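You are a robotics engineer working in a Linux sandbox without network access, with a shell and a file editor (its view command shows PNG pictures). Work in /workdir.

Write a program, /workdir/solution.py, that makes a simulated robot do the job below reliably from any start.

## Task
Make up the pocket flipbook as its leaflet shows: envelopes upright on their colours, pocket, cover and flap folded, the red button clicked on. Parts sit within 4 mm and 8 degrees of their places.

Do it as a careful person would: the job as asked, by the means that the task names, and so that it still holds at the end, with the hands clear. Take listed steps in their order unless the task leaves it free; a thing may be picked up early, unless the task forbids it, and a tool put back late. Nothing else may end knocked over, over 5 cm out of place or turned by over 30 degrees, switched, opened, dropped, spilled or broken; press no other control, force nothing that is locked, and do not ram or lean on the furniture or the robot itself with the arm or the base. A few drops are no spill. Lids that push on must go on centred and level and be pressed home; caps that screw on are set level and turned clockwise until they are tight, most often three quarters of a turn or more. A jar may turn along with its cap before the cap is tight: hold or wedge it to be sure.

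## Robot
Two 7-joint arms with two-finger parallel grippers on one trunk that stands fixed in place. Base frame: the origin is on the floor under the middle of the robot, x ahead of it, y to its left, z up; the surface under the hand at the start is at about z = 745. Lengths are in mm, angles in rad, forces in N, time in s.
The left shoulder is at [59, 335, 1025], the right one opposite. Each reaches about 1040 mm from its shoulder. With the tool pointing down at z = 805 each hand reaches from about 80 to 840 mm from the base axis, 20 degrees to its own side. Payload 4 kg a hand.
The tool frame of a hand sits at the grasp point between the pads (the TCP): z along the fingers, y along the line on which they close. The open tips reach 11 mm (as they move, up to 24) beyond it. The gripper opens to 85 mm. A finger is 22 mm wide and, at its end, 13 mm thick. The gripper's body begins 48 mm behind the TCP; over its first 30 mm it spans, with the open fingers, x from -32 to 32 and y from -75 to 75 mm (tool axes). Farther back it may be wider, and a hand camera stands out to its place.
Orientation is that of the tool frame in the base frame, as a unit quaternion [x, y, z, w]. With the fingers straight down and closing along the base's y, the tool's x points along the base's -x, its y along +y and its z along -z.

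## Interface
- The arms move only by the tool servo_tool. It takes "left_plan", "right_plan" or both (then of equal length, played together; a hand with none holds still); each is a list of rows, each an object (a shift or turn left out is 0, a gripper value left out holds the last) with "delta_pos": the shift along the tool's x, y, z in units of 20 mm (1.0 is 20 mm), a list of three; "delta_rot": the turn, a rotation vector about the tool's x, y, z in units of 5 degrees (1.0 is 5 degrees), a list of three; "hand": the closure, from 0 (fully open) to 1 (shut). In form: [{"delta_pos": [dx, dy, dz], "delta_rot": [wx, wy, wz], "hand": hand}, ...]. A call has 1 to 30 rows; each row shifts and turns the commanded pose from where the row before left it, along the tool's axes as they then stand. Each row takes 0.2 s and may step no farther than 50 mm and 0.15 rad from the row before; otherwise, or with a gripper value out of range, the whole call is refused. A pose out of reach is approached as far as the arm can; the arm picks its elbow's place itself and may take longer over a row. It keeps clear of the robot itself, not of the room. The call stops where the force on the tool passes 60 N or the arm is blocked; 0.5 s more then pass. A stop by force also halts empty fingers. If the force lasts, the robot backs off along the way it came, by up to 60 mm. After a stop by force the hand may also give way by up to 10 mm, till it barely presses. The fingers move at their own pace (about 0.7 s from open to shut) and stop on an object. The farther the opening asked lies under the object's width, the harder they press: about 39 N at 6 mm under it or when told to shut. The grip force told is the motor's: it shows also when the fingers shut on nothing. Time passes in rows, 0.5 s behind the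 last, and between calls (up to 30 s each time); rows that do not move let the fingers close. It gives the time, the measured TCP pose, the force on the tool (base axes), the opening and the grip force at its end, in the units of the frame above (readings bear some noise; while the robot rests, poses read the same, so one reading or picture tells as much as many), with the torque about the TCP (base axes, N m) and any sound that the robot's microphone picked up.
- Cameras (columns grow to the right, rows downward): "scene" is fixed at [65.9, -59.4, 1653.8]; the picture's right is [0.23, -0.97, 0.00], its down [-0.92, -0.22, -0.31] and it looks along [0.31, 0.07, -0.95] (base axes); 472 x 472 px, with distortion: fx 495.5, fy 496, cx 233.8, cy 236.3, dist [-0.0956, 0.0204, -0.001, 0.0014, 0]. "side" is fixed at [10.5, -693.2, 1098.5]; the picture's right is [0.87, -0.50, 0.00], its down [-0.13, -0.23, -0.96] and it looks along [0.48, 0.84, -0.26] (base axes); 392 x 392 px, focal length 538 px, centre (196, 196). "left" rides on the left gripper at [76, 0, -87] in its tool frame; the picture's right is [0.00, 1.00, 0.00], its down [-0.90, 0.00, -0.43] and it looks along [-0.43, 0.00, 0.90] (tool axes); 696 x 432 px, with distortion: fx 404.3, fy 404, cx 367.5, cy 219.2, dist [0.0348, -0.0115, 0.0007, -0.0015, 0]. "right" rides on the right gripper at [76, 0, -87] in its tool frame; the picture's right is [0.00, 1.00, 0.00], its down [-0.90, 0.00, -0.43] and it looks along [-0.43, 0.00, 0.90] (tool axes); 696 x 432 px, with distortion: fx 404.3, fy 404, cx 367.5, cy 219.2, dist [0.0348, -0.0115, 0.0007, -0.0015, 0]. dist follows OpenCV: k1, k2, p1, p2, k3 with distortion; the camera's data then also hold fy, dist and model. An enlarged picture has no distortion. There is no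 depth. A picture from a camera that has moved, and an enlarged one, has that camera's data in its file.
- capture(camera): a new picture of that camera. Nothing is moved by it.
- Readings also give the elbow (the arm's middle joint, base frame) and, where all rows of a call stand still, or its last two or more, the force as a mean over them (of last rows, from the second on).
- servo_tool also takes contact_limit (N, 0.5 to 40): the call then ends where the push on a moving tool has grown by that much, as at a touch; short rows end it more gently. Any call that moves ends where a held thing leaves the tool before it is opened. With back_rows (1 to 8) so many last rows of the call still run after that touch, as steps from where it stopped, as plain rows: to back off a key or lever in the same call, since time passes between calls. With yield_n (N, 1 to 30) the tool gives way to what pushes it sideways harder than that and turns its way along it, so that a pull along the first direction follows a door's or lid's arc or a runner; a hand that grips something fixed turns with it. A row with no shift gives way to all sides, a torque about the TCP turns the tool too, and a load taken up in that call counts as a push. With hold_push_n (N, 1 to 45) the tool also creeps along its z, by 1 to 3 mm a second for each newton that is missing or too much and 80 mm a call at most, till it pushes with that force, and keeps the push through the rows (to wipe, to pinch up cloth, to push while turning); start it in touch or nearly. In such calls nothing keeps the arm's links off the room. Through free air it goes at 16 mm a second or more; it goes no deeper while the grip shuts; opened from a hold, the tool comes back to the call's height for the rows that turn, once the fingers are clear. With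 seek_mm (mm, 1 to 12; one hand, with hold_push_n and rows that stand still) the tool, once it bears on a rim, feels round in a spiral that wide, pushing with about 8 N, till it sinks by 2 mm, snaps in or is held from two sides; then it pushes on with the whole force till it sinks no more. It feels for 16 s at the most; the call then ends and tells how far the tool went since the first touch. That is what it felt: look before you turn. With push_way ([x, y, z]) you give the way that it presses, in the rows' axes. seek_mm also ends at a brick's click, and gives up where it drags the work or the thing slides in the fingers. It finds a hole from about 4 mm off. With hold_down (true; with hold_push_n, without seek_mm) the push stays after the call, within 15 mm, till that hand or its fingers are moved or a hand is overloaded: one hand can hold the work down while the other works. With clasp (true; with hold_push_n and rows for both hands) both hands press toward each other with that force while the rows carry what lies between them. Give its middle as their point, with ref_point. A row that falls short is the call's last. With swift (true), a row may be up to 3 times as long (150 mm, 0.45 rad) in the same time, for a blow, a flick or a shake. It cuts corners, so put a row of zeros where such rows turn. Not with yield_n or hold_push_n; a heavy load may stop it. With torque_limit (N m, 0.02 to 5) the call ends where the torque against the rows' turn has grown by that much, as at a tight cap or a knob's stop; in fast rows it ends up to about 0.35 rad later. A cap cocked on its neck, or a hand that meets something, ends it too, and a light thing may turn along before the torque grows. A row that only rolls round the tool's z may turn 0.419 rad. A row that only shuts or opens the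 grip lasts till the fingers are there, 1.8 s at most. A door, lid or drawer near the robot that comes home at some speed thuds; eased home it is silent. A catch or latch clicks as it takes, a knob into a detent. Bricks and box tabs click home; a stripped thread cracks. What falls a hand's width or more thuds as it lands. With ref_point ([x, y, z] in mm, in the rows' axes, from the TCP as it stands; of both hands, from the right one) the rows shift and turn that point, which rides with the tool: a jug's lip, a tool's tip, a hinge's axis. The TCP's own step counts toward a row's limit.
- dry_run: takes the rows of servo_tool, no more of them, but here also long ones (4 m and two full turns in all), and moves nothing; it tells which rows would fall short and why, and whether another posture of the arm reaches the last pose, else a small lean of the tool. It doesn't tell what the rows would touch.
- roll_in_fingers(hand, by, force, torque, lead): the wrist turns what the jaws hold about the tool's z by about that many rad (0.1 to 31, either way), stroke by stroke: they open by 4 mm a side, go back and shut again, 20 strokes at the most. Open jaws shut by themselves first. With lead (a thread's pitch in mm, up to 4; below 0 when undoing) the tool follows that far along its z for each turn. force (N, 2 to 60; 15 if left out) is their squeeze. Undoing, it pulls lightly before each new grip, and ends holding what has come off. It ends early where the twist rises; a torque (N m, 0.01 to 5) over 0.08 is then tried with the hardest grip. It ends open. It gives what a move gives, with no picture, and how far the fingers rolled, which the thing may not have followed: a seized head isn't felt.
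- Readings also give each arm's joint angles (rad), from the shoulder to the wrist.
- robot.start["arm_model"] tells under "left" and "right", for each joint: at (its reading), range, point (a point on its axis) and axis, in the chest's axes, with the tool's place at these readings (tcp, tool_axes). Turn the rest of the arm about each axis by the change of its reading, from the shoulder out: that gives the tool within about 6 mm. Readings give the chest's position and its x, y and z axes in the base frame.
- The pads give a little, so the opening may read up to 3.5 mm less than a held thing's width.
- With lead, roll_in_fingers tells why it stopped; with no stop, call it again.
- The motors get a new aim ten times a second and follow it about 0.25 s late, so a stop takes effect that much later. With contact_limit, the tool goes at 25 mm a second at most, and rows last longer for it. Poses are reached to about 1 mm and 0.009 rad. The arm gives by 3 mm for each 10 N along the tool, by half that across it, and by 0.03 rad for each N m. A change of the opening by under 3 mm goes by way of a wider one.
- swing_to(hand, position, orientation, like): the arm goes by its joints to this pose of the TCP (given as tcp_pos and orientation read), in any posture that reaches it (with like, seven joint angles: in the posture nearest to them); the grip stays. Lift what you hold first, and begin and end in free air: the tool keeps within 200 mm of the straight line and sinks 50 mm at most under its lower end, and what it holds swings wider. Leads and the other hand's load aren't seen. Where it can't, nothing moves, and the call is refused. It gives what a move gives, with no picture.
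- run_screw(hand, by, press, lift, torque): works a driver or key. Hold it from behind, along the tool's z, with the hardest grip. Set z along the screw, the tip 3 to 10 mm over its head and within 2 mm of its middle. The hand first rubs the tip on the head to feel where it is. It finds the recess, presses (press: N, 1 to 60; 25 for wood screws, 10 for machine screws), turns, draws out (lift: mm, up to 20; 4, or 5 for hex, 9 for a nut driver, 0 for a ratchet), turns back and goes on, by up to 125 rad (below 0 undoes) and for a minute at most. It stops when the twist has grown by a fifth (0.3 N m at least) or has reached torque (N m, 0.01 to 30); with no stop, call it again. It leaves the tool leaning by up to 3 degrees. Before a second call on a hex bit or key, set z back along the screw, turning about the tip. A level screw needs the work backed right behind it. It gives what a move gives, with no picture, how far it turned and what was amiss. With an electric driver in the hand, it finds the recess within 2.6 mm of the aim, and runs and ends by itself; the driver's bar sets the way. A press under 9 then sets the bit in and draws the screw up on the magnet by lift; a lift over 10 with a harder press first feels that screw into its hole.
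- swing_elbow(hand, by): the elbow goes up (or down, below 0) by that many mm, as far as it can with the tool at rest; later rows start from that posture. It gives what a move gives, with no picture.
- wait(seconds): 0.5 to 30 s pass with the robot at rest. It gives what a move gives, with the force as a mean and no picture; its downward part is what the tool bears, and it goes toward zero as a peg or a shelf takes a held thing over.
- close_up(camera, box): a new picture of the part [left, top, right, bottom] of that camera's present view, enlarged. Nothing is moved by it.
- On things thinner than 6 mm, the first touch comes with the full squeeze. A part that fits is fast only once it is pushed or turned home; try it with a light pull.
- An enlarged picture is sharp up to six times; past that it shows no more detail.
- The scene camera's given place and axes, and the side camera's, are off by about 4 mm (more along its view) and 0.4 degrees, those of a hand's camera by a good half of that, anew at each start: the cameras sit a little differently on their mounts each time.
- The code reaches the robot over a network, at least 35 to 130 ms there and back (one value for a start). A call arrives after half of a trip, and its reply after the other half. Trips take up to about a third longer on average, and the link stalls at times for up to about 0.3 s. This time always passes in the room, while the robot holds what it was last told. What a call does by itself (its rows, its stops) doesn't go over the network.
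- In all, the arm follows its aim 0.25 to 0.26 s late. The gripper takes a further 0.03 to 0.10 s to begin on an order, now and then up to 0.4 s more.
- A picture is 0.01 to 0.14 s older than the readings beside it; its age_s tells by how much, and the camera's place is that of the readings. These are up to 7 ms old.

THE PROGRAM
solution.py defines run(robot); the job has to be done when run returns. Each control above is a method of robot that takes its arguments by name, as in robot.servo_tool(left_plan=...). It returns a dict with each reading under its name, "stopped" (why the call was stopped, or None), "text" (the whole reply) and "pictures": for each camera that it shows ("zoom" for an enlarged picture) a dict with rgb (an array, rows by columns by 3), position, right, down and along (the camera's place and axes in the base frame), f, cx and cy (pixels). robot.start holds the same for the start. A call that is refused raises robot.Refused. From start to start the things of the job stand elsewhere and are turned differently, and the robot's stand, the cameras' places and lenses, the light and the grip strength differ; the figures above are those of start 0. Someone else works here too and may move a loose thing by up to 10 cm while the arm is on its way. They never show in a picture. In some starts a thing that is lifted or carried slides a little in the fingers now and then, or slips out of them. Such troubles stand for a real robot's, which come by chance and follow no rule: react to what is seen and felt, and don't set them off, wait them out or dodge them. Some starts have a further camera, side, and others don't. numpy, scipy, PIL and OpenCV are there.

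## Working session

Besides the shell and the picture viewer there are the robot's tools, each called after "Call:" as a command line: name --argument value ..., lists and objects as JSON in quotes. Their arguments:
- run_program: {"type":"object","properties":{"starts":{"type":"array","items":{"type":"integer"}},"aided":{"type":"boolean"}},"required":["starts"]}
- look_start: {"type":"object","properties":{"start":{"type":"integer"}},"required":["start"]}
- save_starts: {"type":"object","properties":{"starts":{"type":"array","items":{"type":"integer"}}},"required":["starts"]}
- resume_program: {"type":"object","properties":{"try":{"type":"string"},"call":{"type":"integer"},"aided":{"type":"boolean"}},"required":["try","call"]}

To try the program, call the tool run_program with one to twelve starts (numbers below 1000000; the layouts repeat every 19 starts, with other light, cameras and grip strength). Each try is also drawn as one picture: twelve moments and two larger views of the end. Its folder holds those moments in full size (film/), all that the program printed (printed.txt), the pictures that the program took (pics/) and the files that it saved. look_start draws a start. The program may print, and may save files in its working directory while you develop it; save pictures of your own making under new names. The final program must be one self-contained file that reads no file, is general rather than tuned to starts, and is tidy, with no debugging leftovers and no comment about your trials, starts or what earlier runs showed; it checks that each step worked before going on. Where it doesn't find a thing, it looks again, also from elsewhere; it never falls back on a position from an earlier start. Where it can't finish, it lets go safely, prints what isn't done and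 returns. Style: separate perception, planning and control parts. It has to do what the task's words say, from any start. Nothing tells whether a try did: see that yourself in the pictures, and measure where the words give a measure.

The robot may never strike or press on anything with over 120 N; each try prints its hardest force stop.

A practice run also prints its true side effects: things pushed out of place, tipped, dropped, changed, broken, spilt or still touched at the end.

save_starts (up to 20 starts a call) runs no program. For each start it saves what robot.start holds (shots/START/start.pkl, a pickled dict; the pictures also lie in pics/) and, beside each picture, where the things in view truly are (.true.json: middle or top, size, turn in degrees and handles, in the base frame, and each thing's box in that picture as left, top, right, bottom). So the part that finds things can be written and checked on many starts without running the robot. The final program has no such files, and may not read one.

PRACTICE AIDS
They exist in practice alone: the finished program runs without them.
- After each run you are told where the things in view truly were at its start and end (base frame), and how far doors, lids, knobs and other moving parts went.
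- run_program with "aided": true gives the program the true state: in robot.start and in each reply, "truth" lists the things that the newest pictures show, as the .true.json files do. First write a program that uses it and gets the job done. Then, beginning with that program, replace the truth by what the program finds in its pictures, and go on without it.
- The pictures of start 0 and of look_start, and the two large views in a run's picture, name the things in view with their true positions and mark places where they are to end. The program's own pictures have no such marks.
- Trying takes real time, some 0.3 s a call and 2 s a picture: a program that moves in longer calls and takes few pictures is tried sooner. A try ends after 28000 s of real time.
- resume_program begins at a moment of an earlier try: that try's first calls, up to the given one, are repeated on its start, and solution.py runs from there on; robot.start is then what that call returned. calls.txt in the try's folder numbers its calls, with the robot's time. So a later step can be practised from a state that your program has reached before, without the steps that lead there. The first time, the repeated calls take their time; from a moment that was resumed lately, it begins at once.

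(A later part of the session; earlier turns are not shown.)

```bash
cd /workdir && cut -c1-170 $(ls -d runs/10*_start204 | tail -1)/log.txt | grep -v "   swing"
```

```text
right [0.79, 0.92, -0.69, 2.17, 1.42, 1.25, 0.49] left [0.64, 0.31, -0.0, 2.4, -0.73, 0.42, -1.28]
 button_grip (np.float64(1.0500080541326724), 'left', 75)
 266 see button True (230.9,1.4,0.0,h0) err [ 1.1 -0.4] -118.0 z4 t0
 button_grip (np.float64(35.81647217704102), 'left', 120)
 267 travel<approach l grip  [-141.7 -134.3   74.3] F [ 1. -1.  0.] w0.0/35
 270 hold<fetch_button l touch True [-13.9  41.3  11. ] F [1. 0. 0.] w0.0/35
 271 hold<fetch_button l press  [-13.6  41.7  10. ] F [-1. -2.  9.] w0.0/35
 272 fetch_button<put_button r follow False [ 63.6 -38.   17.5] F [-0.  1. -1.] w0.1/35
 274 travel<view_of r grip  [ 51.8 -65.7  64.7] F [ 0.  0. -0.] w85.1/0
 276 see button True (232.4,1.8,0.0,h0) err [-0.4 -0.8] -118.0 z4 t0
 button_grip (np.float64(35.258021229068774), 'left', 15)
 button_grip (np.float64(0.015707963267949005), 'left', 345)
 button_grip (np.float64(0.015707963267949005), 'left', 345)
 button_grip (np.float64(0.0942477796076937), 'left', 330)
 button_grip (np.float64(0.14137166941154072), 'left', 15)
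 button_grip (np.float64(0.015707963267949005), 'left', 345)
 button_grip (np.float64(0.015707963267949005), 'left', 345)
 button_grip (np.float64(0.015707963267949005), 'left', 345)
 button_grip (np.float64(0.21991148575128558), 'left', 30)
 button_grip (np.float64(0.17278759594743853), 'left', 315)
 button_grip (np.float64(0.21991148575128558), 'left', 30)
 button_grip (np.float64(0.17278759594743853), 'left', 315)
 button_grip (np.float64(0.015707963267949005), 'left', 345)
 button_grip (np.float64(0.2513274122871838), 'left', 300)
 button_grip (np.float64(0.015707963267949005), 'left', 345)
 button_grip (np.float64(0.015707963267949005), 'left', 345)
 button_grip (np.float64(0.21991148575128558), 'left', 30)
 button_grip (np.float64(0.17278759594743853), 'left', 315)
 button_grip (np.float64(0.2513274122871838), 'left', 300)
 button_grip (np.float64(0.015707963267949005), 'left', 345)
 button_grip (np.float64(0.015707963267949005), 'left', 345)
 button_grip (np.float64(0.14137166941154072), 'left', 15)
 button_grip (np.float64(0.14137166941154072), 'left', 15)
 button_grip (np.float64(0.21991148575128558), 'left', 30)
 button_grip (np.float64(0.2984513020910303), 'left', 45)
 button_grip (np.float64(0.015707963267949005), 'left', 345)
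 button_grip (np.float64(0.015707963267949005), 'left', 345)
 button_grip (np.float64(0.0942477796076937), 'left', 330)
 button_grip (np.float64(0.14137166941154072), 'left', 15)
 button_grip (np.float64(0.21991148575128558), 'left', 30)
 button_grip (np.float64(0.45553093477052004), 'left', 75)
 button_grip (np.float64(0.17278759594743853), 'left', 315)
 button_grip (np.float64(0.015707963267949005), 'left', 345)
 button_grip (np.float64(0.015707963267949005), 'left', 345)
 button_grip (np.float64(0.7581766882653227), 'left', 315)
 button_grip (np.float64(0.17278759594743853), 'left', 315)
 button_grip (np.float64(15.527225149253097), 'left', 315)
 button_grip (np.float64(0.2513274122871838), 'left', 300)
 button_grip (np.float64(34.75912203030932), 'right', 195)
 button_grip (np.float64(12.8346878764242), 'left', 90)
 button_grip (np.float64(32.36425309360558), 'right', 180)
 button_grip (np.float64(32.83064422024432), 'left', 90)
 button_grip (np.float64(34.34657903241901), 'right', 210)
 button_grip (np.float64(0.45553093477052004), 'left', 75)
 button_grip (np.float64(30.469187100548293), 'right', 180)
 button_grip (np.float64(37.404303880042704), 'left', 330)
 button_grip (np.float64(33.30856996347709), 'right', 105)
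 button_grip (np.float64(0.3769911184307751), 'left', 60)
 button_grip (np.float64(24.48602944923092), 'right', 180)
 button_grip (np.float64(38.79758324842647), 'left', 195)
 button_grip (np.float64(27.5711447171923), 'right', 195)
 button_grip (np.float64(0.2984513020910303), 'left', 45)
 button_grip (np.float64(23.213603179303256), 'right', 180)
 button_grip (np.float64(0.2984513020910303), 'left', 45)
 button_grip (np.float64(30.11305415846959), 'right', 135)
 button_grip (np.float64(15.47949979643783), 'left', 90)
 button_grip (np.float64(25.264149213094186), 'right', 240)
 button_grip (np.float64(33.90909765775411), 'left', 105)
 button_grip (np.float64(31.12880471274505), 'right', 120)
 button_grip (np.float64(0.45553093477052004), 'left', 75)
 button_grip (np.float64(23.96511979400488), 'right', 255)
 button_grip (np.float64(36.57039101992998), 'left', 75)
 button_grip (np.float64(16.447662039529856), 'right', 135)
 button_grip (np.float64(0.14137166941154072), 'left', 15)
 button_grip (np.float64(21.05853308440813), 'right', 120)
 button_grip (np.float64(0.3769911184307751), 'left', 60)
 button_grip (np.float64(3.4272757231571833), 'right', 165)
 button_grip (np.float64(37.15277775315262), 'left', 45)
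 button_grip (np.float64(7.215243647544869), 'right', 195)
 button_grip (np.float64(0.3769911184307751), 'left', 60)
 button_grip (np.float64(0.0), 'right', 180)
 button_grip (np.float64(37.235652138114524), 'left', 165)
 button_grip (np.float64(3.1640710828525385), 'right', 105)
 button_grip (np.float64(4.955637466955354), 'left', 315)
 button_grip (np.float64(0.07853981633974473), 'right', 195)
 button_grip (np.float64(0.2984513020910303), 'left', 45)
 button_place [ -59.8 -150.7] [-145. -100.]
 button_grip (np.float64(0.07853981633974473), 'right', 195)
 277 travel<reach_for r grip  [ -59.4 -152.4  125.7] F [-0. -0. -1.] w25.7/0
 279 see button True (232.3,1.9,0.0,h0) err [-0.3 -0.9] -118.0 z4 t0
 285 close_on_button<take r grip  [ -59.6 -150.9    5.3] F [ 1.  1. -0.] w17.9/44
 287 move_button<fetch_button r follow False [-145.1  -99.6   10.8] F [1. 0. 0.] w17.9/44
 288 move_button<fetch_button r touch True [-145.2 -100.2    5.2] F [-0. -0.  0.] w17.9/43
 289 release<move_button r grip  [-145.1 -100.     5.7] F [-0.  1. -0.] w26.2/0
 291 travel<view_of r grip  [-145.4 -100.1   62.6] F [ 0. -0.  1.] w85.3/0
 293 see button True (278.7,89.9,0.0,h0) err [-0.7 -0.9] -118.0 z4 t0
   find_pin [20.1  1.3 17.9] [('ipbook', array([0.1, 1. , 9. ])), ('button', array([-144.5, -100.6,    6. ]))]
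 297 travel<approach r grip  [-145.8 -101.5  137.2] F [ 1. -1. -0.] w44.1/0
 305 square_wing<fold_flap r touch True [ 37.1 -22.4   8.4] F [-1. -0. -0.] w44.1/0
 306 square_wing<fold_flap r press  [ 14.7 -22.3  16.6] F [ 4. -1.  0.] w44.6/2
   find_pin [18.1 -0.5 17.9] [('ipbook', array([-1. , -0.3,  9. ])), ('button', array([-145.6, -101.9,    6. ]))]
 311 travel<approach r grip  [ 40.9 -22.1  53.1] F [ 0. -0.  0.] w0.0/36
 318 land<fold_flap r follow True [ 21.5 -36.8  13.5] F [1. 1. 2.] w0.0/36
 319 land<fold_flap r press  [ 21.5 -36.8  12.4] F [ 1. -2.  6.] w0.0/35
 320 rub<land r press  [ 24.9 -36.9  12.4] F [-3. -1.  6.] w0.0/35
 321 rub<land r press  [ 27.6 -37.2  12.4] F [-4. -0.  6.] w0.0/35
   shows_book_shut True
 323 fold_flap<fetch_button r press  [ 28.5 -37.   12.2] F [-2.  0.  9.] w0.0/35
 button_grip (np.float64(0.2984513020910303), 'left', 45)
 326 travel<reach_for l grip  [-30.4  42.   52.3] F [ 1. -1.  0.] w26.0/0
 329 see button True (277.6,88.7,0.0,h0) err [0.4 0.3] -118.0 z4 t0
 335 close_on_button<take l grip  [-144.5 -101.6    4.7] F [-0.  0.  0.] w17.9/44
   find_pin [21.2 -0.4 17.9] [('ipbook', array([ 1.9,  0. , 10. ])), ('button', array([19.9,  0.1, 43. ]))]
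   measure_button [19.9  0.5 37. ] [('ipbook', array([ 1.9,  0. , 10. ])), ('button', array([19.9,  0.1, 43. ]))]
   # probe g95 p85 s82 c98 w85 f96 [1.9 0.  0. ] 0.0 0 (r41.8 v31.2 n2.0 t-0) (r40.5 v-31.9 n2.0 t-0)
   true button-pin [array([0., 0.])]
  >> 352 servo_tool stopped in row 11 (left hand): the force on the tool changed by as much as was asked; the commanded pose now lies on the row's line, as far along as t
 352 feel_for_pin<click_button l touch True [20.9 -0.1 17.6] F [ 0. -1. -0.] w17.9/44
 353 feel_for_pin<click_button l press  [21.4  0.1 17.5] F [-2. -2. 10.] w17.9/44
 354 release<put_button l grip  [21.6  0.2 18.3] F [-0. -0.  0.] w26.6/0
   # end g95 p85 s83 c98 w85 f96 [ 2.9 -0.   0. ] 0.0 0 (r41.8 v31.2 n1.9 t-0) (r39.5 v-31.8 n1.9 t-0)
 362 travel<view_of r grip  [376.2 -77.  264. ] F [-0. -0. -0.] w85.3/0
   shows_book_shut True
```

```bash
cd /workdir && ls && wc -l src/*.py
```

```text
build.py
calsets.pkl
coll.py
collect.py
cs.py
cv.sh
d1.py
dev.py
dr.sh
e1.py
ed.py
exp.py
exp_a.py
exp_d.py
exp_drop.py
exp_e.py
exp_fine.py
exp_g.py
exp_h.py
exp_i.py
exp_j.py
exp_k.py
exp_m.py
exp_n.py
exp_rec.py
exp_sp.py
exp_sw.py
expl.py
fine.sh
fl.sh
hh.py
hs.sh
kin.py
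lay.json
layouts.py
ld.sh
lg.sh
lib0.py
lib1.py
lq.sh
lx.sh
mk.sh
mkx.py
mock.py
mont.py
old
ov.py
pics
rectify.py
rp.py
runs
shots
solution.py
sp.sh
src
st.py
start0
t1.py
t10.py
t11.py
t12.py
t13.py
t14.py
t15.py
t16.py
t17.py
t18.py
t19.py
t2.py
t20.py
t21.py
t22.py
t23.py
t24.py
t25.py
t26.py
t27.py
t28.py
t29.py
t3.py
t30.py
t31.py
t32.py
t33.py
t34.py
t4.py
t5.py
t6.py
t7.py
t8.py
t9.py
top.py
view
wrap.py
   174 src/a_geom.py
   157 src/b_view.py
   313 src/b_w_fit.py
   139 src/c_kin.py
    36 src/d_hand.py
   410 src/d_plan.py
   218 src/e_ctl.py
   147 src/f_find.py
   520 src/f_job.py
    83 src/x_dev.py
  2197 total
run 059: gusset squaring in (final 56..72), cover overdrive 98 lands 73..97 OK. cream fallen on book NOT seen (paleness), false positive on blue patch
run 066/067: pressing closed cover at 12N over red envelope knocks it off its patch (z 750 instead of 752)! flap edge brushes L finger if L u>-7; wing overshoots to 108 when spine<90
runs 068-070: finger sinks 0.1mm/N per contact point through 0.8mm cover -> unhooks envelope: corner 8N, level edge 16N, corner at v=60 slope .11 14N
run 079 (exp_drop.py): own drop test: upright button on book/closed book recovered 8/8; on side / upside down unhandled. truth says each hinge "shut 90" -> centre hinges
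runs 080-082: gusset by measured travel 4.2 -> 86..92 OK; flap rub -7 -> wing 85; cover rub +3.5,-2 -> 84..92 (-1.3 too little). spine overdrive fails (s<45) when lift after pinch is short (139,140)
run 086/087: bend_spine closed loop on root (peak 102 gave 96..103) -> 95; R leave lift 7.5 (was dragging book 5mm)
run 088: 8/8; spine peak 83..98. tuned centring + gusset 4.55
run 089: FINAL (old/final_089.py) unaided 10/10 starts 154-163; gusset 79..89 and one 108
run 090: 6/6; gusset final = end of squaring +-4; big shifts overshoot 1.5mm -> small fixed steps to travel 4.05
```

```bash
cd /workdir && cat build.py && cat src/f_job.py
```

```text
"""build.py final | dev [first=K from=RUN last=K watch=a,b exp=file]"""
import sys,glob,base64,pickle,re
src=''.join(open(f).read() for f in sorted(glob.glob('/workdir/src/[a-f]_*.py')))
src=re.sub(r'\n{4,}','\n\n\n',src)
o=dict(a.split('=') for a in sys.argv[2:])
if sys.argv[1]=='dev':
    first=int(o.get('first',0)); st=''
    if 'from' in o:
        fs=[f for r in o['from'].split(',') for f in sorted(glob.glob(f"/workdir/runs/{r}*/state{first}.pkl"))]; S=[pickle.load(open(f,'rb')) for f in fs]
        st=base64.b64encode(pickle.dumps(S)).decode(); print('resume',[(f.split('/')[3],s['n']) for f,s in zip(fs,S)])
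    src+=f"\nFIRST={first};LAST={int(o.get('last',99))};WATCH={o.get('watch','').split(',')!r};STATE={st!r}\n"+open('/workdir/wrap.py').read()
    if 'exp' in o: src+=open(o['exp']).read()
compile(src,'solution.py','exec'); open('/workdir/solution.py','w').write(src)


class Job:
    """The leaflet's steps."""

    def __init__(self, robot):
        self.room = Room()
        self.body = Body(robot, self.room)
        self.finder = Finder(robot, self.body, self.room)
        self.eyes, self.planner = self.finder.eyes, self.body.planner
        self.left, self.right = self.body.arms.values()
        self.goal, self.flap_azimuth = None, None
        self.carrier, self.taken_at, self.span = None, None, None

    @property
    def book(self):
        return self.finder.book

    def steps(self):
        return [("finding the parts", self.finder.survey), ("making room", self.make_room),
                *[("the " + LABELS[colour], partial(self.put_envelope, colour)) for colour in COLOURS],
                ("the pocket", self.fold_pocket), ("the cover", self.fold_cover), ("the flap", self.fold_flap),
                ("the button", self.put_button), ("the last check", self.inspect)]

    def let_go(self):
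        """Put back what is carried, and take both hands away."""
        if self.carrier:
            with suppress(Failed):
                self.body.approach(self.carrier, self.taken_at, None)
            self.carrier.touch(-100 * UP, 2, 4)
            self.release()
        for arm in (self.left, self.right):
            self.body.rise(arm, 70)
        for arm in (self.left, self.right):
            self.body.park(arm)

    # ---------------------------------------------------------------- taking things

    def reach_for(self, name, plan, hands=HANDS):
        """Bring a hand over a thing and see it from there. plan(thing) gives (hand, grip, span, later poses)."""
        for slack in (0, 0, 2, 4, 6, 8):
            guess = self.finder.things[name]
            hand, grip, span, later = plan(guess)
            arm = self.body.make_way(hand, hands)
            self.body.travel(arm, [backed(grip, 75), grip, *later], span + GRIP_PLAY)
            if not self.finder.see(name, self.eyes.view(hand)):
                self.finder.find(name, hands)
                continue
            thing = self.finder.things[name]
            if thing.near(guess, 4 + slack if name in self.finder.lifted else 12, 15, 4 + slack):
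                return arm, thing.pose(guess.local_pose(grip)), span
        raise Failed(f"the hand did not get over the {LABELS[name]}")

    def take(self, name, arm, grip, span):
        """Come down to a grip, close the fingers and lift; True if they then hold the thing."""
        arm.go(backed(grip, 22), step=25)
        if not self.finder.still_there(name, self.eyes.view(arm.name)):
            return False
        if name == "button":
            self.close_on_button(arm, grip)
        else:
            grip = self.close_on_envelope(arm, grip, span, 3 * (name in self.finder.lifted))
        self.finder.lifted.add(name)
        if arm.holds(span) and not arm.shift(22 * UP, step=8) and arm.holds(span):
            self.carrier, self.taken_at, self.span = arm, grip, span
            return True
        arm.grip(span + GRIP_PLAY)
        self.planner.balked.append(grip)
        return False

    def close_on_button(self, arm, grip):
        if not arm.go(grip, step=5, contact_limit=3):
            arm.settle(grip)
            arm.grip(0)

    def close_on_envelope(self, arm, grip, span, doubt):
        """Close at a grip, or deeper by `doubt` if there is room; gives the grip that it came to.

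        Where the ground is in the way, the fingers skim it and squeeze gently, lest they climb the envelope.
        One of them then holds the book down while the other peels the envelope off.
        """
        growth = tip_reach(span) - tip_reach(arm.width)
        if not arm.go(backed(grip, -doubt - growth), step=5, contact_limit=2.5):
            grip = backed(grip, -doubt / 2)
            arm.settle(grip)
            arm.grip(span - 4)
        elif (grip[0] - arm.pos) @ grip[1][:, 2] + growth < 7:
            arm.level()
            arm.go(backed((arm.aim, arm.aim_rot), growth - 0.3))
            arm.grip(span - 3)
            if arm.holds(span):
                arm.rock(np.sign((self.book.at([-45, 0, 0]) - arm.pos) @ arm.rot[:, 1]), 9, turn_step=0.03)
        return grip

    def still_carried(self, name):
        """Whether the thing is still between the fingers; if not, it is expected under the hand."""
        arm = self.carrier
        if not arm.holds(self.span):
            turned = Rotation.from_matrix(arm.rot @ self.taken_at[1].T).as_euler("zyx", degrees=True)[0]
            self.finder.things[name] = Frame(*arm.pos[:2], self.finder.things[name].yaw + turned, 30)
            self.carrier = None
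        return bool(self.carrier)

    def release(self, play=GRIP_PLAY):
        self.carrier.grip(self.span + play)
        self.body.rise(self.carrier)
        self.carrier = None

    # ---------------------------------------------------------------- making room

    def make_room(self, insist=False):
        """Put the book and the button where both hands can get at them. A hemmed-in button waits, unless it can't."""
        if not self.goal or self.goal.offset(self.book)[0] > 20:
            self.goal, self.flap_azimuth = self.planner.book_place(self.book)
        for _ in range(8):
            book, button = self.book, self.finder.things["button"]
            place = self.planner.button_place(button, book, self.goal, self.flap_azimuth)
            if place and (insist or button.height or self.staging_grip(button, place)[0] < 10):
                self.move_button(place)
            elif not place and self.planner.worth_sliding(book, self.goal, self.flap_azimuth):
                self.slide_book(self.goal)
                self.finder.find_book()
                if book.near(self.book, 3, 1.5):
                    self.goal = self.book
            else:
                return

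    def staging_grip(self, button, place):
        if self.finder.shut:
            return self.planner.button_grip(["right"], [button, place], 0, closed_book_blocks(self.book),
                                            self.body.beside(self.right))
        waiting = [thing for thing in self.finder.things.values() if thing.height == REST_TOP]
        return self.planner.button_grip(HANDS, [button, place], 0,
                                        open_book_blocks(self.book) + envelope_blocks(waiting))

    def move_button(self, place, hands=HANDS):
        def plan(button):
            _, hand, azimuth = self.staging_grip(button, place)
            grip, goal = (over_button(frame.origin, azimuth, 0) for frame in (button, place))
            return hand, grip, BUTTON_WIDTH, [goal]

        arm, grip, span = self.reach_for("button", plan, hands)
        if self.take("button", arm, grip, span):
            goal = place.origin + grip[0] - self.finder.things["button"].origin, grip[1]
            arm.follow([raised(grip, 28), raised(goal, 28), raised(goal, 6)], step=20)
            if self.still_carried("button"):
                arm.touch(-14 * UP, 2)
                self.release()
                self.finder.things["button"] = place
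        self.finder.find("button", hands)

    def slide_book(self, goal):
        """Drag the book along the table with two fingertips on its back."""
        book = self.book
        hand, grip = self.planner.slide_grip(book, goal)
        arm = self.body.make_way(hand)
        self.body.approach(arm, book.pose(grip), FULL_OPEN, [goal.pose(grip)], above=22)
        self.finder.see_book(self.eyes.view(hand))
        if book.offset(self.book)[0] < 5 and arm.touch(-28 * UP, 2):
            drag, turned = goal.at(grip[0]) - book.at(grip[0]), wrap(goal.yaw - book.yaw)
            lag, turn_lag = 1.5 * drag / max(1, np.linalg.norm(drag)), np.clip(1.5 * turned, -3.5, 3.5)
            arm.level()
            arm.press(6, along=[drag + lag], turned=turned + turn_lag)
            self.finder.book = goal
        self.body.rise(arm)

    # ---------------------------------------------------------------- the envelopes

    def put_envelope(self, colour):
        def plan(envelope):
            target, ground = self.finder.slot(colour), self.finder.ground(colour)
            hand, grip, span = self.planner.envelope_grip(envelope, target, ground, self.may_cling(envelope))
            return hand, envelope.pose(grip), span, [target.pose(grip)]

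        missed = False
        for _ in range(12):
            arm, *grip = self.reach_for(colour, plan)
            laid = self.finder.things[colour].near(self.finder.slot(colour), 2.5, 4, 3)
            if not laid and missed and self.drag_envelope(arm, colour):
                missed = False
            elif not laid:
                missed = not self.take(colour, arm, *grip)
                laid = not missed and self.lay_envelope(arm, colour)
            if laid and self.press_envelope(arm, colour):
                return
        raise Failed(f"the {LABELS[colour]} did not come to lie on its colour")

    def may_cling(self, envelope):
        return any(envelope.offset(self.finder.slot(colour))[0] < 25 for colour in COLOURS)

    def drag_envelope(self, arm, colour):
        """Draw a fallen envelope out into the open with the shut fingers; False if there is no way for it."""
        envelope = self.finder.things[colour]
        shift = self.planner.drag(envelope, self.finder.ground(colour))
        if shift is None or colour not in self.finder.lifted or self.may_cling(envelope):
            return False
        arm.grip(0)
        arm.go(tips_at(envelope.origin + 14 * UP, arm.aim_rot), step=15)
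        if arm.touch(-20 * UP, 1.5):
            arm.press(3, along=[shift])
            self.finder.things[colour] = Frame(*(envelope.origin + shift)[:2], envelope.yaw)
        self.body.rise(arm)
        return True

    def lay_envelope(self, arm, colour):
        """Carry an envelope to its colour and let it down; True if that was done."""
        def in_hand(points):
            return arm.pos + (points - grip[0]) @ grip[1] @ arm.rot.T

        grip = self.finder.things[colour].local_pose(self.taken_at)
        lookout = self.book.moved(*(31 * grip[1][:2, 0] - [45, 0]), 0, 35).pose(grip)
        for pose in (lookout, raised(lookout, 50)):
            arm.go(pose, step=25)
            if not self.still_carried(colour):
                return False
            view = self.eyes.view(arm.name)
            view.hide(in_hand(box_points((-31, 31), (-25, 25), (0, 3), 4)), 4)
            if self.finder.see_book(view):
                break
        position, axes = self.finder.slot(colour).pose(grip)
        arm.follow([(position + 32 * UP, axes), (position + 13 * UP, axes)], step=20)
        snowflake = find_snowflake(self.eyes.view(arm.name), colour, in_hand(SNOWFLAKE), 14)
        if not self.still_carried(colour):
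            return False
        slid = np.zeros(3) if snowflake is None else snowflake - in_hand(SNOWFLAKE)
        arm.settle((position - slid + 8 * UP, axes), step=10)
        arm.touch(-15 * UP, 2)
        self.release(7)
        self.finder.things[colour] = self.finder.slot(colour)
        return True

    def envelope_offset(self, colour, view):
        """How far the snowflake lies from where it belongs."""
        wanted = self.finder.slot(colour).at(SNOWFLAKE)
        snowflake = find_snowflake(view, colour, wanted, 12)
        return np.inf if snowflake is None else np.linalg.norm(snowflake - wanted)

    def press_envelope(self, arm, colour):
        view = self.eyes.view(arm.name)
        self.finder.see_book(view)
        if self.envelope_offset(colour, view) > 2.7:
            return False
        arm.grip(0)
        arm.go(tips_at(self.finder.slot(colour).at([0, 0, 10]), arm.aim_rot), step=15)
        arm.touch(-16 * UP, 3)
        arm.press(9)
        self.body.rise(arm)
        return True

    # ---------------------------------------------------------------- the folds

    def way(self, poses):
        return [self.book.pose(pose) for pose in poses]

    def fold_pocket(self):
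        """The left hand holds the book; the right one folds the pocket and keeps it down."""
        for _ in range(3):
            self.finder.find("button")
            self.finder.find_book()
            self.make_room(insist=True)
            self.body.approach(self.body.make_way("left"), self.book.pose(BOOK_HOLD), 0, above=12)
            if self.envelope_offset("cream", self.eyes.view("left")) < 6:
                self.left.hold(22, 20)
                self.sweep_pocket()
                self.left.shift(10 * UP, step=2)
                for view in self.finder.views_of_book(["left"]):
                    if self.finder.see_book(view) and shows_pocket_folded(view, self.book):
                        return
            self.let_go()
        raise Failed("the pocket did not fold over")

    def sweep_pocket(self):
        """Lift the pocket's edge with the side of a fingertip, and push the pocket over."""
        book, right = self.book, self.right
        self.body.approach(right, book.pose(POCKET_START), 0, self.way([POCKET_HOLD, FLAP_HOLD]))
        right.settle(book.pose(POCKET_START), step=4)
        if right.touch(16 * book.v, 2, 1):
            right.press(2.5, book.v, POCKET.arc(20, 50, 3) @ book.rot.T, lead=2)
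        right.follow(self.way(POCKET_STAND), step=5)
        self.square_gusset()
        right.follow(self.way(POCKET_SWEEP), step=5)
        right.hold(22)

    def square_gusset(self):
        """Bear on the foot of the upright pocket, and draw it up and in till the gusset under it stands upright."""
        def travel():
            return (right.pos - self.left.pos - start) @ inward

        right, inward = self.right, self.book.v
        right.touch(-6 * UP, 1.5, 1)
        right.press(7, inward, lead=7)
        start = right.pos - self.left.pos
        for lift in (2, 1.5, 0.7, 0.5, 0.5):
            if travel() < GUSSET_LIFTED:
                right.press(7, inward, [lift * UP], step=1, lead=0)
        for _ in range(14):
            if travel() < GUSSET_UPRIGHT:
                right.shift(0.4 * inward + 0.22 * UP)

    def crease(self, arm, fold, pose, opening, angles, later):
        """Slide a fingertip along the table to a panel's edge and lift the edge, so that the panel stays raised."""
        book = self.book
        self.body.approach(arm, book.pose(pose), opening, self.way(later))
        arm.touch(-14 * UP, 1.5)
        inward = -book.rot @ fold.out
        arm.press(1.5, along=[(10 + 0.14 * fold.point(0, angles[0], fold.length, 0)[2]) * inward], step=2, lead=0)
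        arm.press(2.5, inward, fold.arc(*angles, 8) @ book.rot.T, step=fold.length / 14, lead=1)

    def land(self, arm, fold, way, force, height, rubs, centring):
        """Lay a raised panel on the pin with the shut fingers; True once their tips have sunk to a height.

        A panel that stays on top of the pin is rubbed inward by each of `rubs` in turn, and at last let up again.
        """
        inward = -self.book.rot @ fold.out
        arm.follow(way, step=2.5, contact_limit=3)
        arm.aim_rot = way[-1][1]
        arm.press(force, lead=6)
        start = arm.pos
        for rub in rubs:
            if arm.tip[2] > TABLE + height:
                arm.press(force, along=[1.2 * (rub - (arm.pos - start) @ inward) * inward], step=0.4, lead=1)
        if arm.tip[2] < TABLE + height:
            for distance in centring:
                arm.rub(force, inward, distance)
            return True
        arm.follow(way[-3::-1], step=3)
        return False

    def fold_cover(self):
        """The left hand stands the cover and its spine up, lays the cover on the pin and keeps it down."""
        left, right = self.left, self.right
        self.pinch_cover()
        self.bend_spine()
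        right.shift(12 * UP, step=3)
        right.go(self.book.pose(raised(POCKET_TIP_HOLD, 8)), step=4)
        right.hold(14)
        left.grip(40)
        left.go(backed((left.aim, left.aim_rot), 46), step=10)
        left.follow(self.way(COVER_ROUND), step=12, width=0)
        left.trim()
        left.follow(self.way(COVER_SWEEP), step=5, contact_limit=2.5)
        right.shift(7.5 * UP, step=2)
        right.follow(self.way(POCKET_LEAVE), step=4)
        right.hold(14, 24)
        way = self.way(COVER_LAND)
        if not any(self.land(left, COVER, way, 7, SHUT_COVER + 1, COVER_RUBS, COVER_CENTRING) for _ in range(3)):
            raise Failed("the cover's hole did not go on the stud")
        left.press(COVER_PRESS, stay=True)

    def bend_spine(self):
        """Carry the pinched cover round till its root, as the hand measures it, has stood the spine upright."""
        left, book = self.left, self.book
        lift = left.pos[2] - book.pose(COVER_RAISE[-1])[0][2]
        *rising, relaxed = (raised(pose, lift) for pose in self.way(SPINE_BEND))
        left.follow(rising, step=3)
        for _ in range(6):
            missing = (book.at(SPINE_PEAK) - left.pos - left.rot @ PINCHED_ROOT) @ book.u
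            if missing > 0.5:
                left.shift(min(2, 0.7 * missing) * book.u, step=1)
        left.go(relaxed, step=3)

    def pinch_cover(self):
        """Get a finger under the cover, raise it, and take it between the fingers."""
        left = self.left
        for _ in range(3):
            if self.finder.cover_angle < 15:
                self.crease(left, COVER, COVER_CREASE, 64, (self.finder.cover_angle, 74), [COVER_FORK, COVER_HOLD])
                left.shift(10 * self.book.rot @ COVER.along(70), step=4)
            else:
                self.body.approach(left, self.book.pose(COVER_RETURN[0]), 50, self.way([COVER_FORK, COVER_HOLD]))
            left.follow(self.way(COVER_RETURN), step=15, width=50)
            left.trim()
            left.follow(self.way(COVER_RAISE), step=5, contact_limit=5)
            left.trim()
            left.grip(0)
            if left.width > 3:
                return
            self.body.rise(left, 100)
            any(map(self.finder.see_book, self.finder.views_of_book(["left"])))
        raise Failed("the cover did not come between the fingers")

    def fold_flap(self):
        """The right hand stands the flap and its wing up, lays the flap on the pin and keeps it down."""
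        right, sweep = self.right, flap_sweep(self.flap_azimuth)
        for _ in range(4):
            flap_is_down = right.tip[2] < TABLE + 11
            right.shift(10 * UP, step=3)
            self.follow_pin()
            if flap_is_down:
                self.crease(right, FLAP, FLAP_CREASE, 44, (8, 72), [FLAP_UPRIGHT])
            else:
                self.body.approach(right, self.book.pose(FLAP_CREASE), 44, self.way([FLAP_UPRIGHT]), above=4)
            self.square_wing()
            self.follow_pin()
            self.body.approach(right, self.book.pose(sweep[0]), 0, self.way(sweep[1:]))
            right.settle(self.book.pose(sweep[0]), step=10)
            way = self.way(flap_landing(self.flap_azimuth))
            if self.land(right, FLAP, way, 6, SHUT_FLAP + 2.5, FLAP_RUBS, FLAP_CENTRING) \
                    and shows_book_shut(self.eyes.view("left"), self.book):
                right.press(8, stay=True)
                self.left.shift(12 * UP, step=3)
                self.finder.shut = True
                return
        raise Failed("the flap's hole did not go on the stud")

    def square_wing(self):
        """Bear on the foot of the raised flap, and carry it round till the wing stands upright."""
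        right, book = self.right, self.book
        right.go(book.pose(FLAP_FOOT), step=4)
        right.touch(-6 * UP, 1.5, 1)
        right.press(3, -book.u, FLAP.arc(12, 90, 10, FLAP.strip) @ book.rot.T, step=2, lead=7)
        right.shift(10 * book.u, step=4)
        self.body.rise(right)

    def follow_pin(self):
        """Look at the pin, and take the book to have shifted with it."""
        near = self.book.at(PIN)
        for pose in (None, *self.way(PIN_LOOKS)):
            if pose:
                self.body.travel(self.right, [pose], 50)
            pin = find_pin(self.eyes.view("right" if pose else "left", near), near, 10)
            if pin is not None:
                self.finder.book = Frame(*(self.book.origin + pin - near)[:2], self.book.yaw)
                return
        raise Failed("the stud does not show")

    # ---------------------------------------------------------------- the button

    def put_button(self):
        def plan(button):
            press = self.book.pose(button_press(self.flap_azimuth))
            cost, hand, azimuth = self.planner.button_grip(
                ["left"], [button], BUTTON_LEAN, closed_book_blocks(self.book), self.body.beside(self.left), press)
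            if cost > 28:
                raise Failed("the left hand has no room at the button")
            return hand, over_button(button.origin, azimuth, BUTTON_LEAN), BUTTON_WIDTH, [press]

        for _ in range(6):
            try:
                left, grip, span = self.reach_for("button", plan, ["left"])
            except Failed:
                self.fetch_button()
                continue
            foot = grip[1].T @ (self.finder.things["button"].origin - grip[0])
            if self.take("button", left, grip, span) and self.click_button(foot * [1, 0, 1]):
                self.release()
                return
        raise Failed("the button did not click on")

    def fetch_button(self):
        """The left hand keeps the cover down, while the right one leaves the flap to move a button that it hid."""
        def carrying(place):
            return self.staging_grip(button, place)[0] if self.book.local(place.origin)[1] < 0 else np.inf

        self.body.approach(self.left, self.book.pose(COVER_HOLD), 0)
        self.left.hold(COVER_PRESS)
        self.right.follow(self.way(flap_landing(self.flap_azimuth)[-3::-1]), step=3)
        self.finder.find("button", ["right"])
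        button = self.finder.things["button"]
        if place := self.planner.button_place(button, self.book, self.book, self.flap_azimuth, carrying):
            self.move_button(place, ["right"])
        self.fold_flap()

    def click_button(self, foot):
        """Carry the button, whose foot is at a point of the tool's axes, to the pin and press it on."""
        left, press = self.left, self.book.pose(button_press(self.flap_azimuth))
        self.body.travel(left, [raised(press, 45), press])
        for height in (25, 32, 20):
            left.settle(raised(press, height), step=10)
            if not self.still_carried("button"):
                return False
            near, position = self.book.at(PIN), left.pos + left.rot @ foot
            view = self.eyes.view("left", near + 8 * UP, 35)
            view.free[:] = 1
            pin = find_pin(view, near, 10)
            button = measure_button(view, Frame(*position[:2], 0, position[2] - TABLE), held=True)
            if pin is not None and button:
                foot = left.rot.T @ (button.origin - left.pos)
                return self.feel_for_pin((np.r_[pin[:2], TABLE + PIN[2] + 3] - press[1] @ foot, press[1]), foot)
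        raise Failed("the stud and the button do not show")

    def feel_for_pin(self, start, foot):
        """Let the button down at one spot after another round a pose, and press where it sinks; True at the click."""
        left = self.left
        left.clicked = False
        for offset in PROBES:
            left.settle((start[0] + offset, start[1]), within=0.3, step=5)
            left.touch(-14 * UP, 2.5, 1)
            if left.clicked or (left.pos + left.rot @ foot)[2] - TABLE < PIN[2] - 2.5:
                left.press(10, lead=5)
                if left.clicked:
                    return True
            left.go((np.r_[left.aim[:2], start[0][2]], start[1]), step=3)
            if not self.still_carried("button"):
                return False
        raise Failed("the button did not find the stud")

    def inspect(self):
        """With the hands off, see that the book stays shut and the button on its pin."""
        self.let_go()
        seat = self.book.moved(*PIN[:2], 0, BUTTON_SEAT)
        for view in self.finder.views_of_book(HANDS):
            button = measure_button(view, seat)
            if button and button.offset(seat)[0] < 10 and shows_book_shut(view, self.book):
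                return self.let_go()
        raise Failed("the book does not show shut and buttoned")


def run(robot):
    job = Job(robot)
    steps = job.steps()
    for done, (_, step) in enumerate(steps):
        try:
            step()
        except (Failed, robot.Refused) as error:
            print(f"Stopped, as {error}. Not done: {', '.join(name for name, _ in steps[done:])}.")
            with suppress(Failed, robot.Refused):
                job.let_go()
            return
    print("The flipbook is made up.")
```

```bash
cd /workdir && python build.py final && wc solution.py && awk 'length>120' solution.py | head; python -m pyflakes solution.py 2>&1 | head; grep -n "print(\|open(\|import " solution.py; cp solution.py old/cand_102.py; mkdir -p old/src_102 && cp src/*.py old/src_102/; ls runs | tail -5
```

```text
  2112  11830 102193 solution.py
python3.13: No module named pyflakes
6:from contextlib import suppress
7:from functools import lru_cache, partial
8:from itertools import product, takewhile
10:import cv2
11:import numpy as np
12:from scipy.optimize import least_squares
13:from scipy.spatial import ConvexHull, cKDTree
14:from scipy.spatial.transform import Rotation
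989:def footprint(blocks):
1006:        known = [footprint(open_book_blocks(book) + button_blocks(button) + self.rests)]
1039:                + 2 * shortfall(self.room.gap(footprint(open_book_blocks(book)) + 6 * UP), 3)
2108:            print(f"Stopped, as {error}. Not done: {', '.join(name for name, _ in steps[done:])}.")
2112:    print("The flipbook is made up.")
099_start200
099_start204
099_start206
100_start204
101_start204
```

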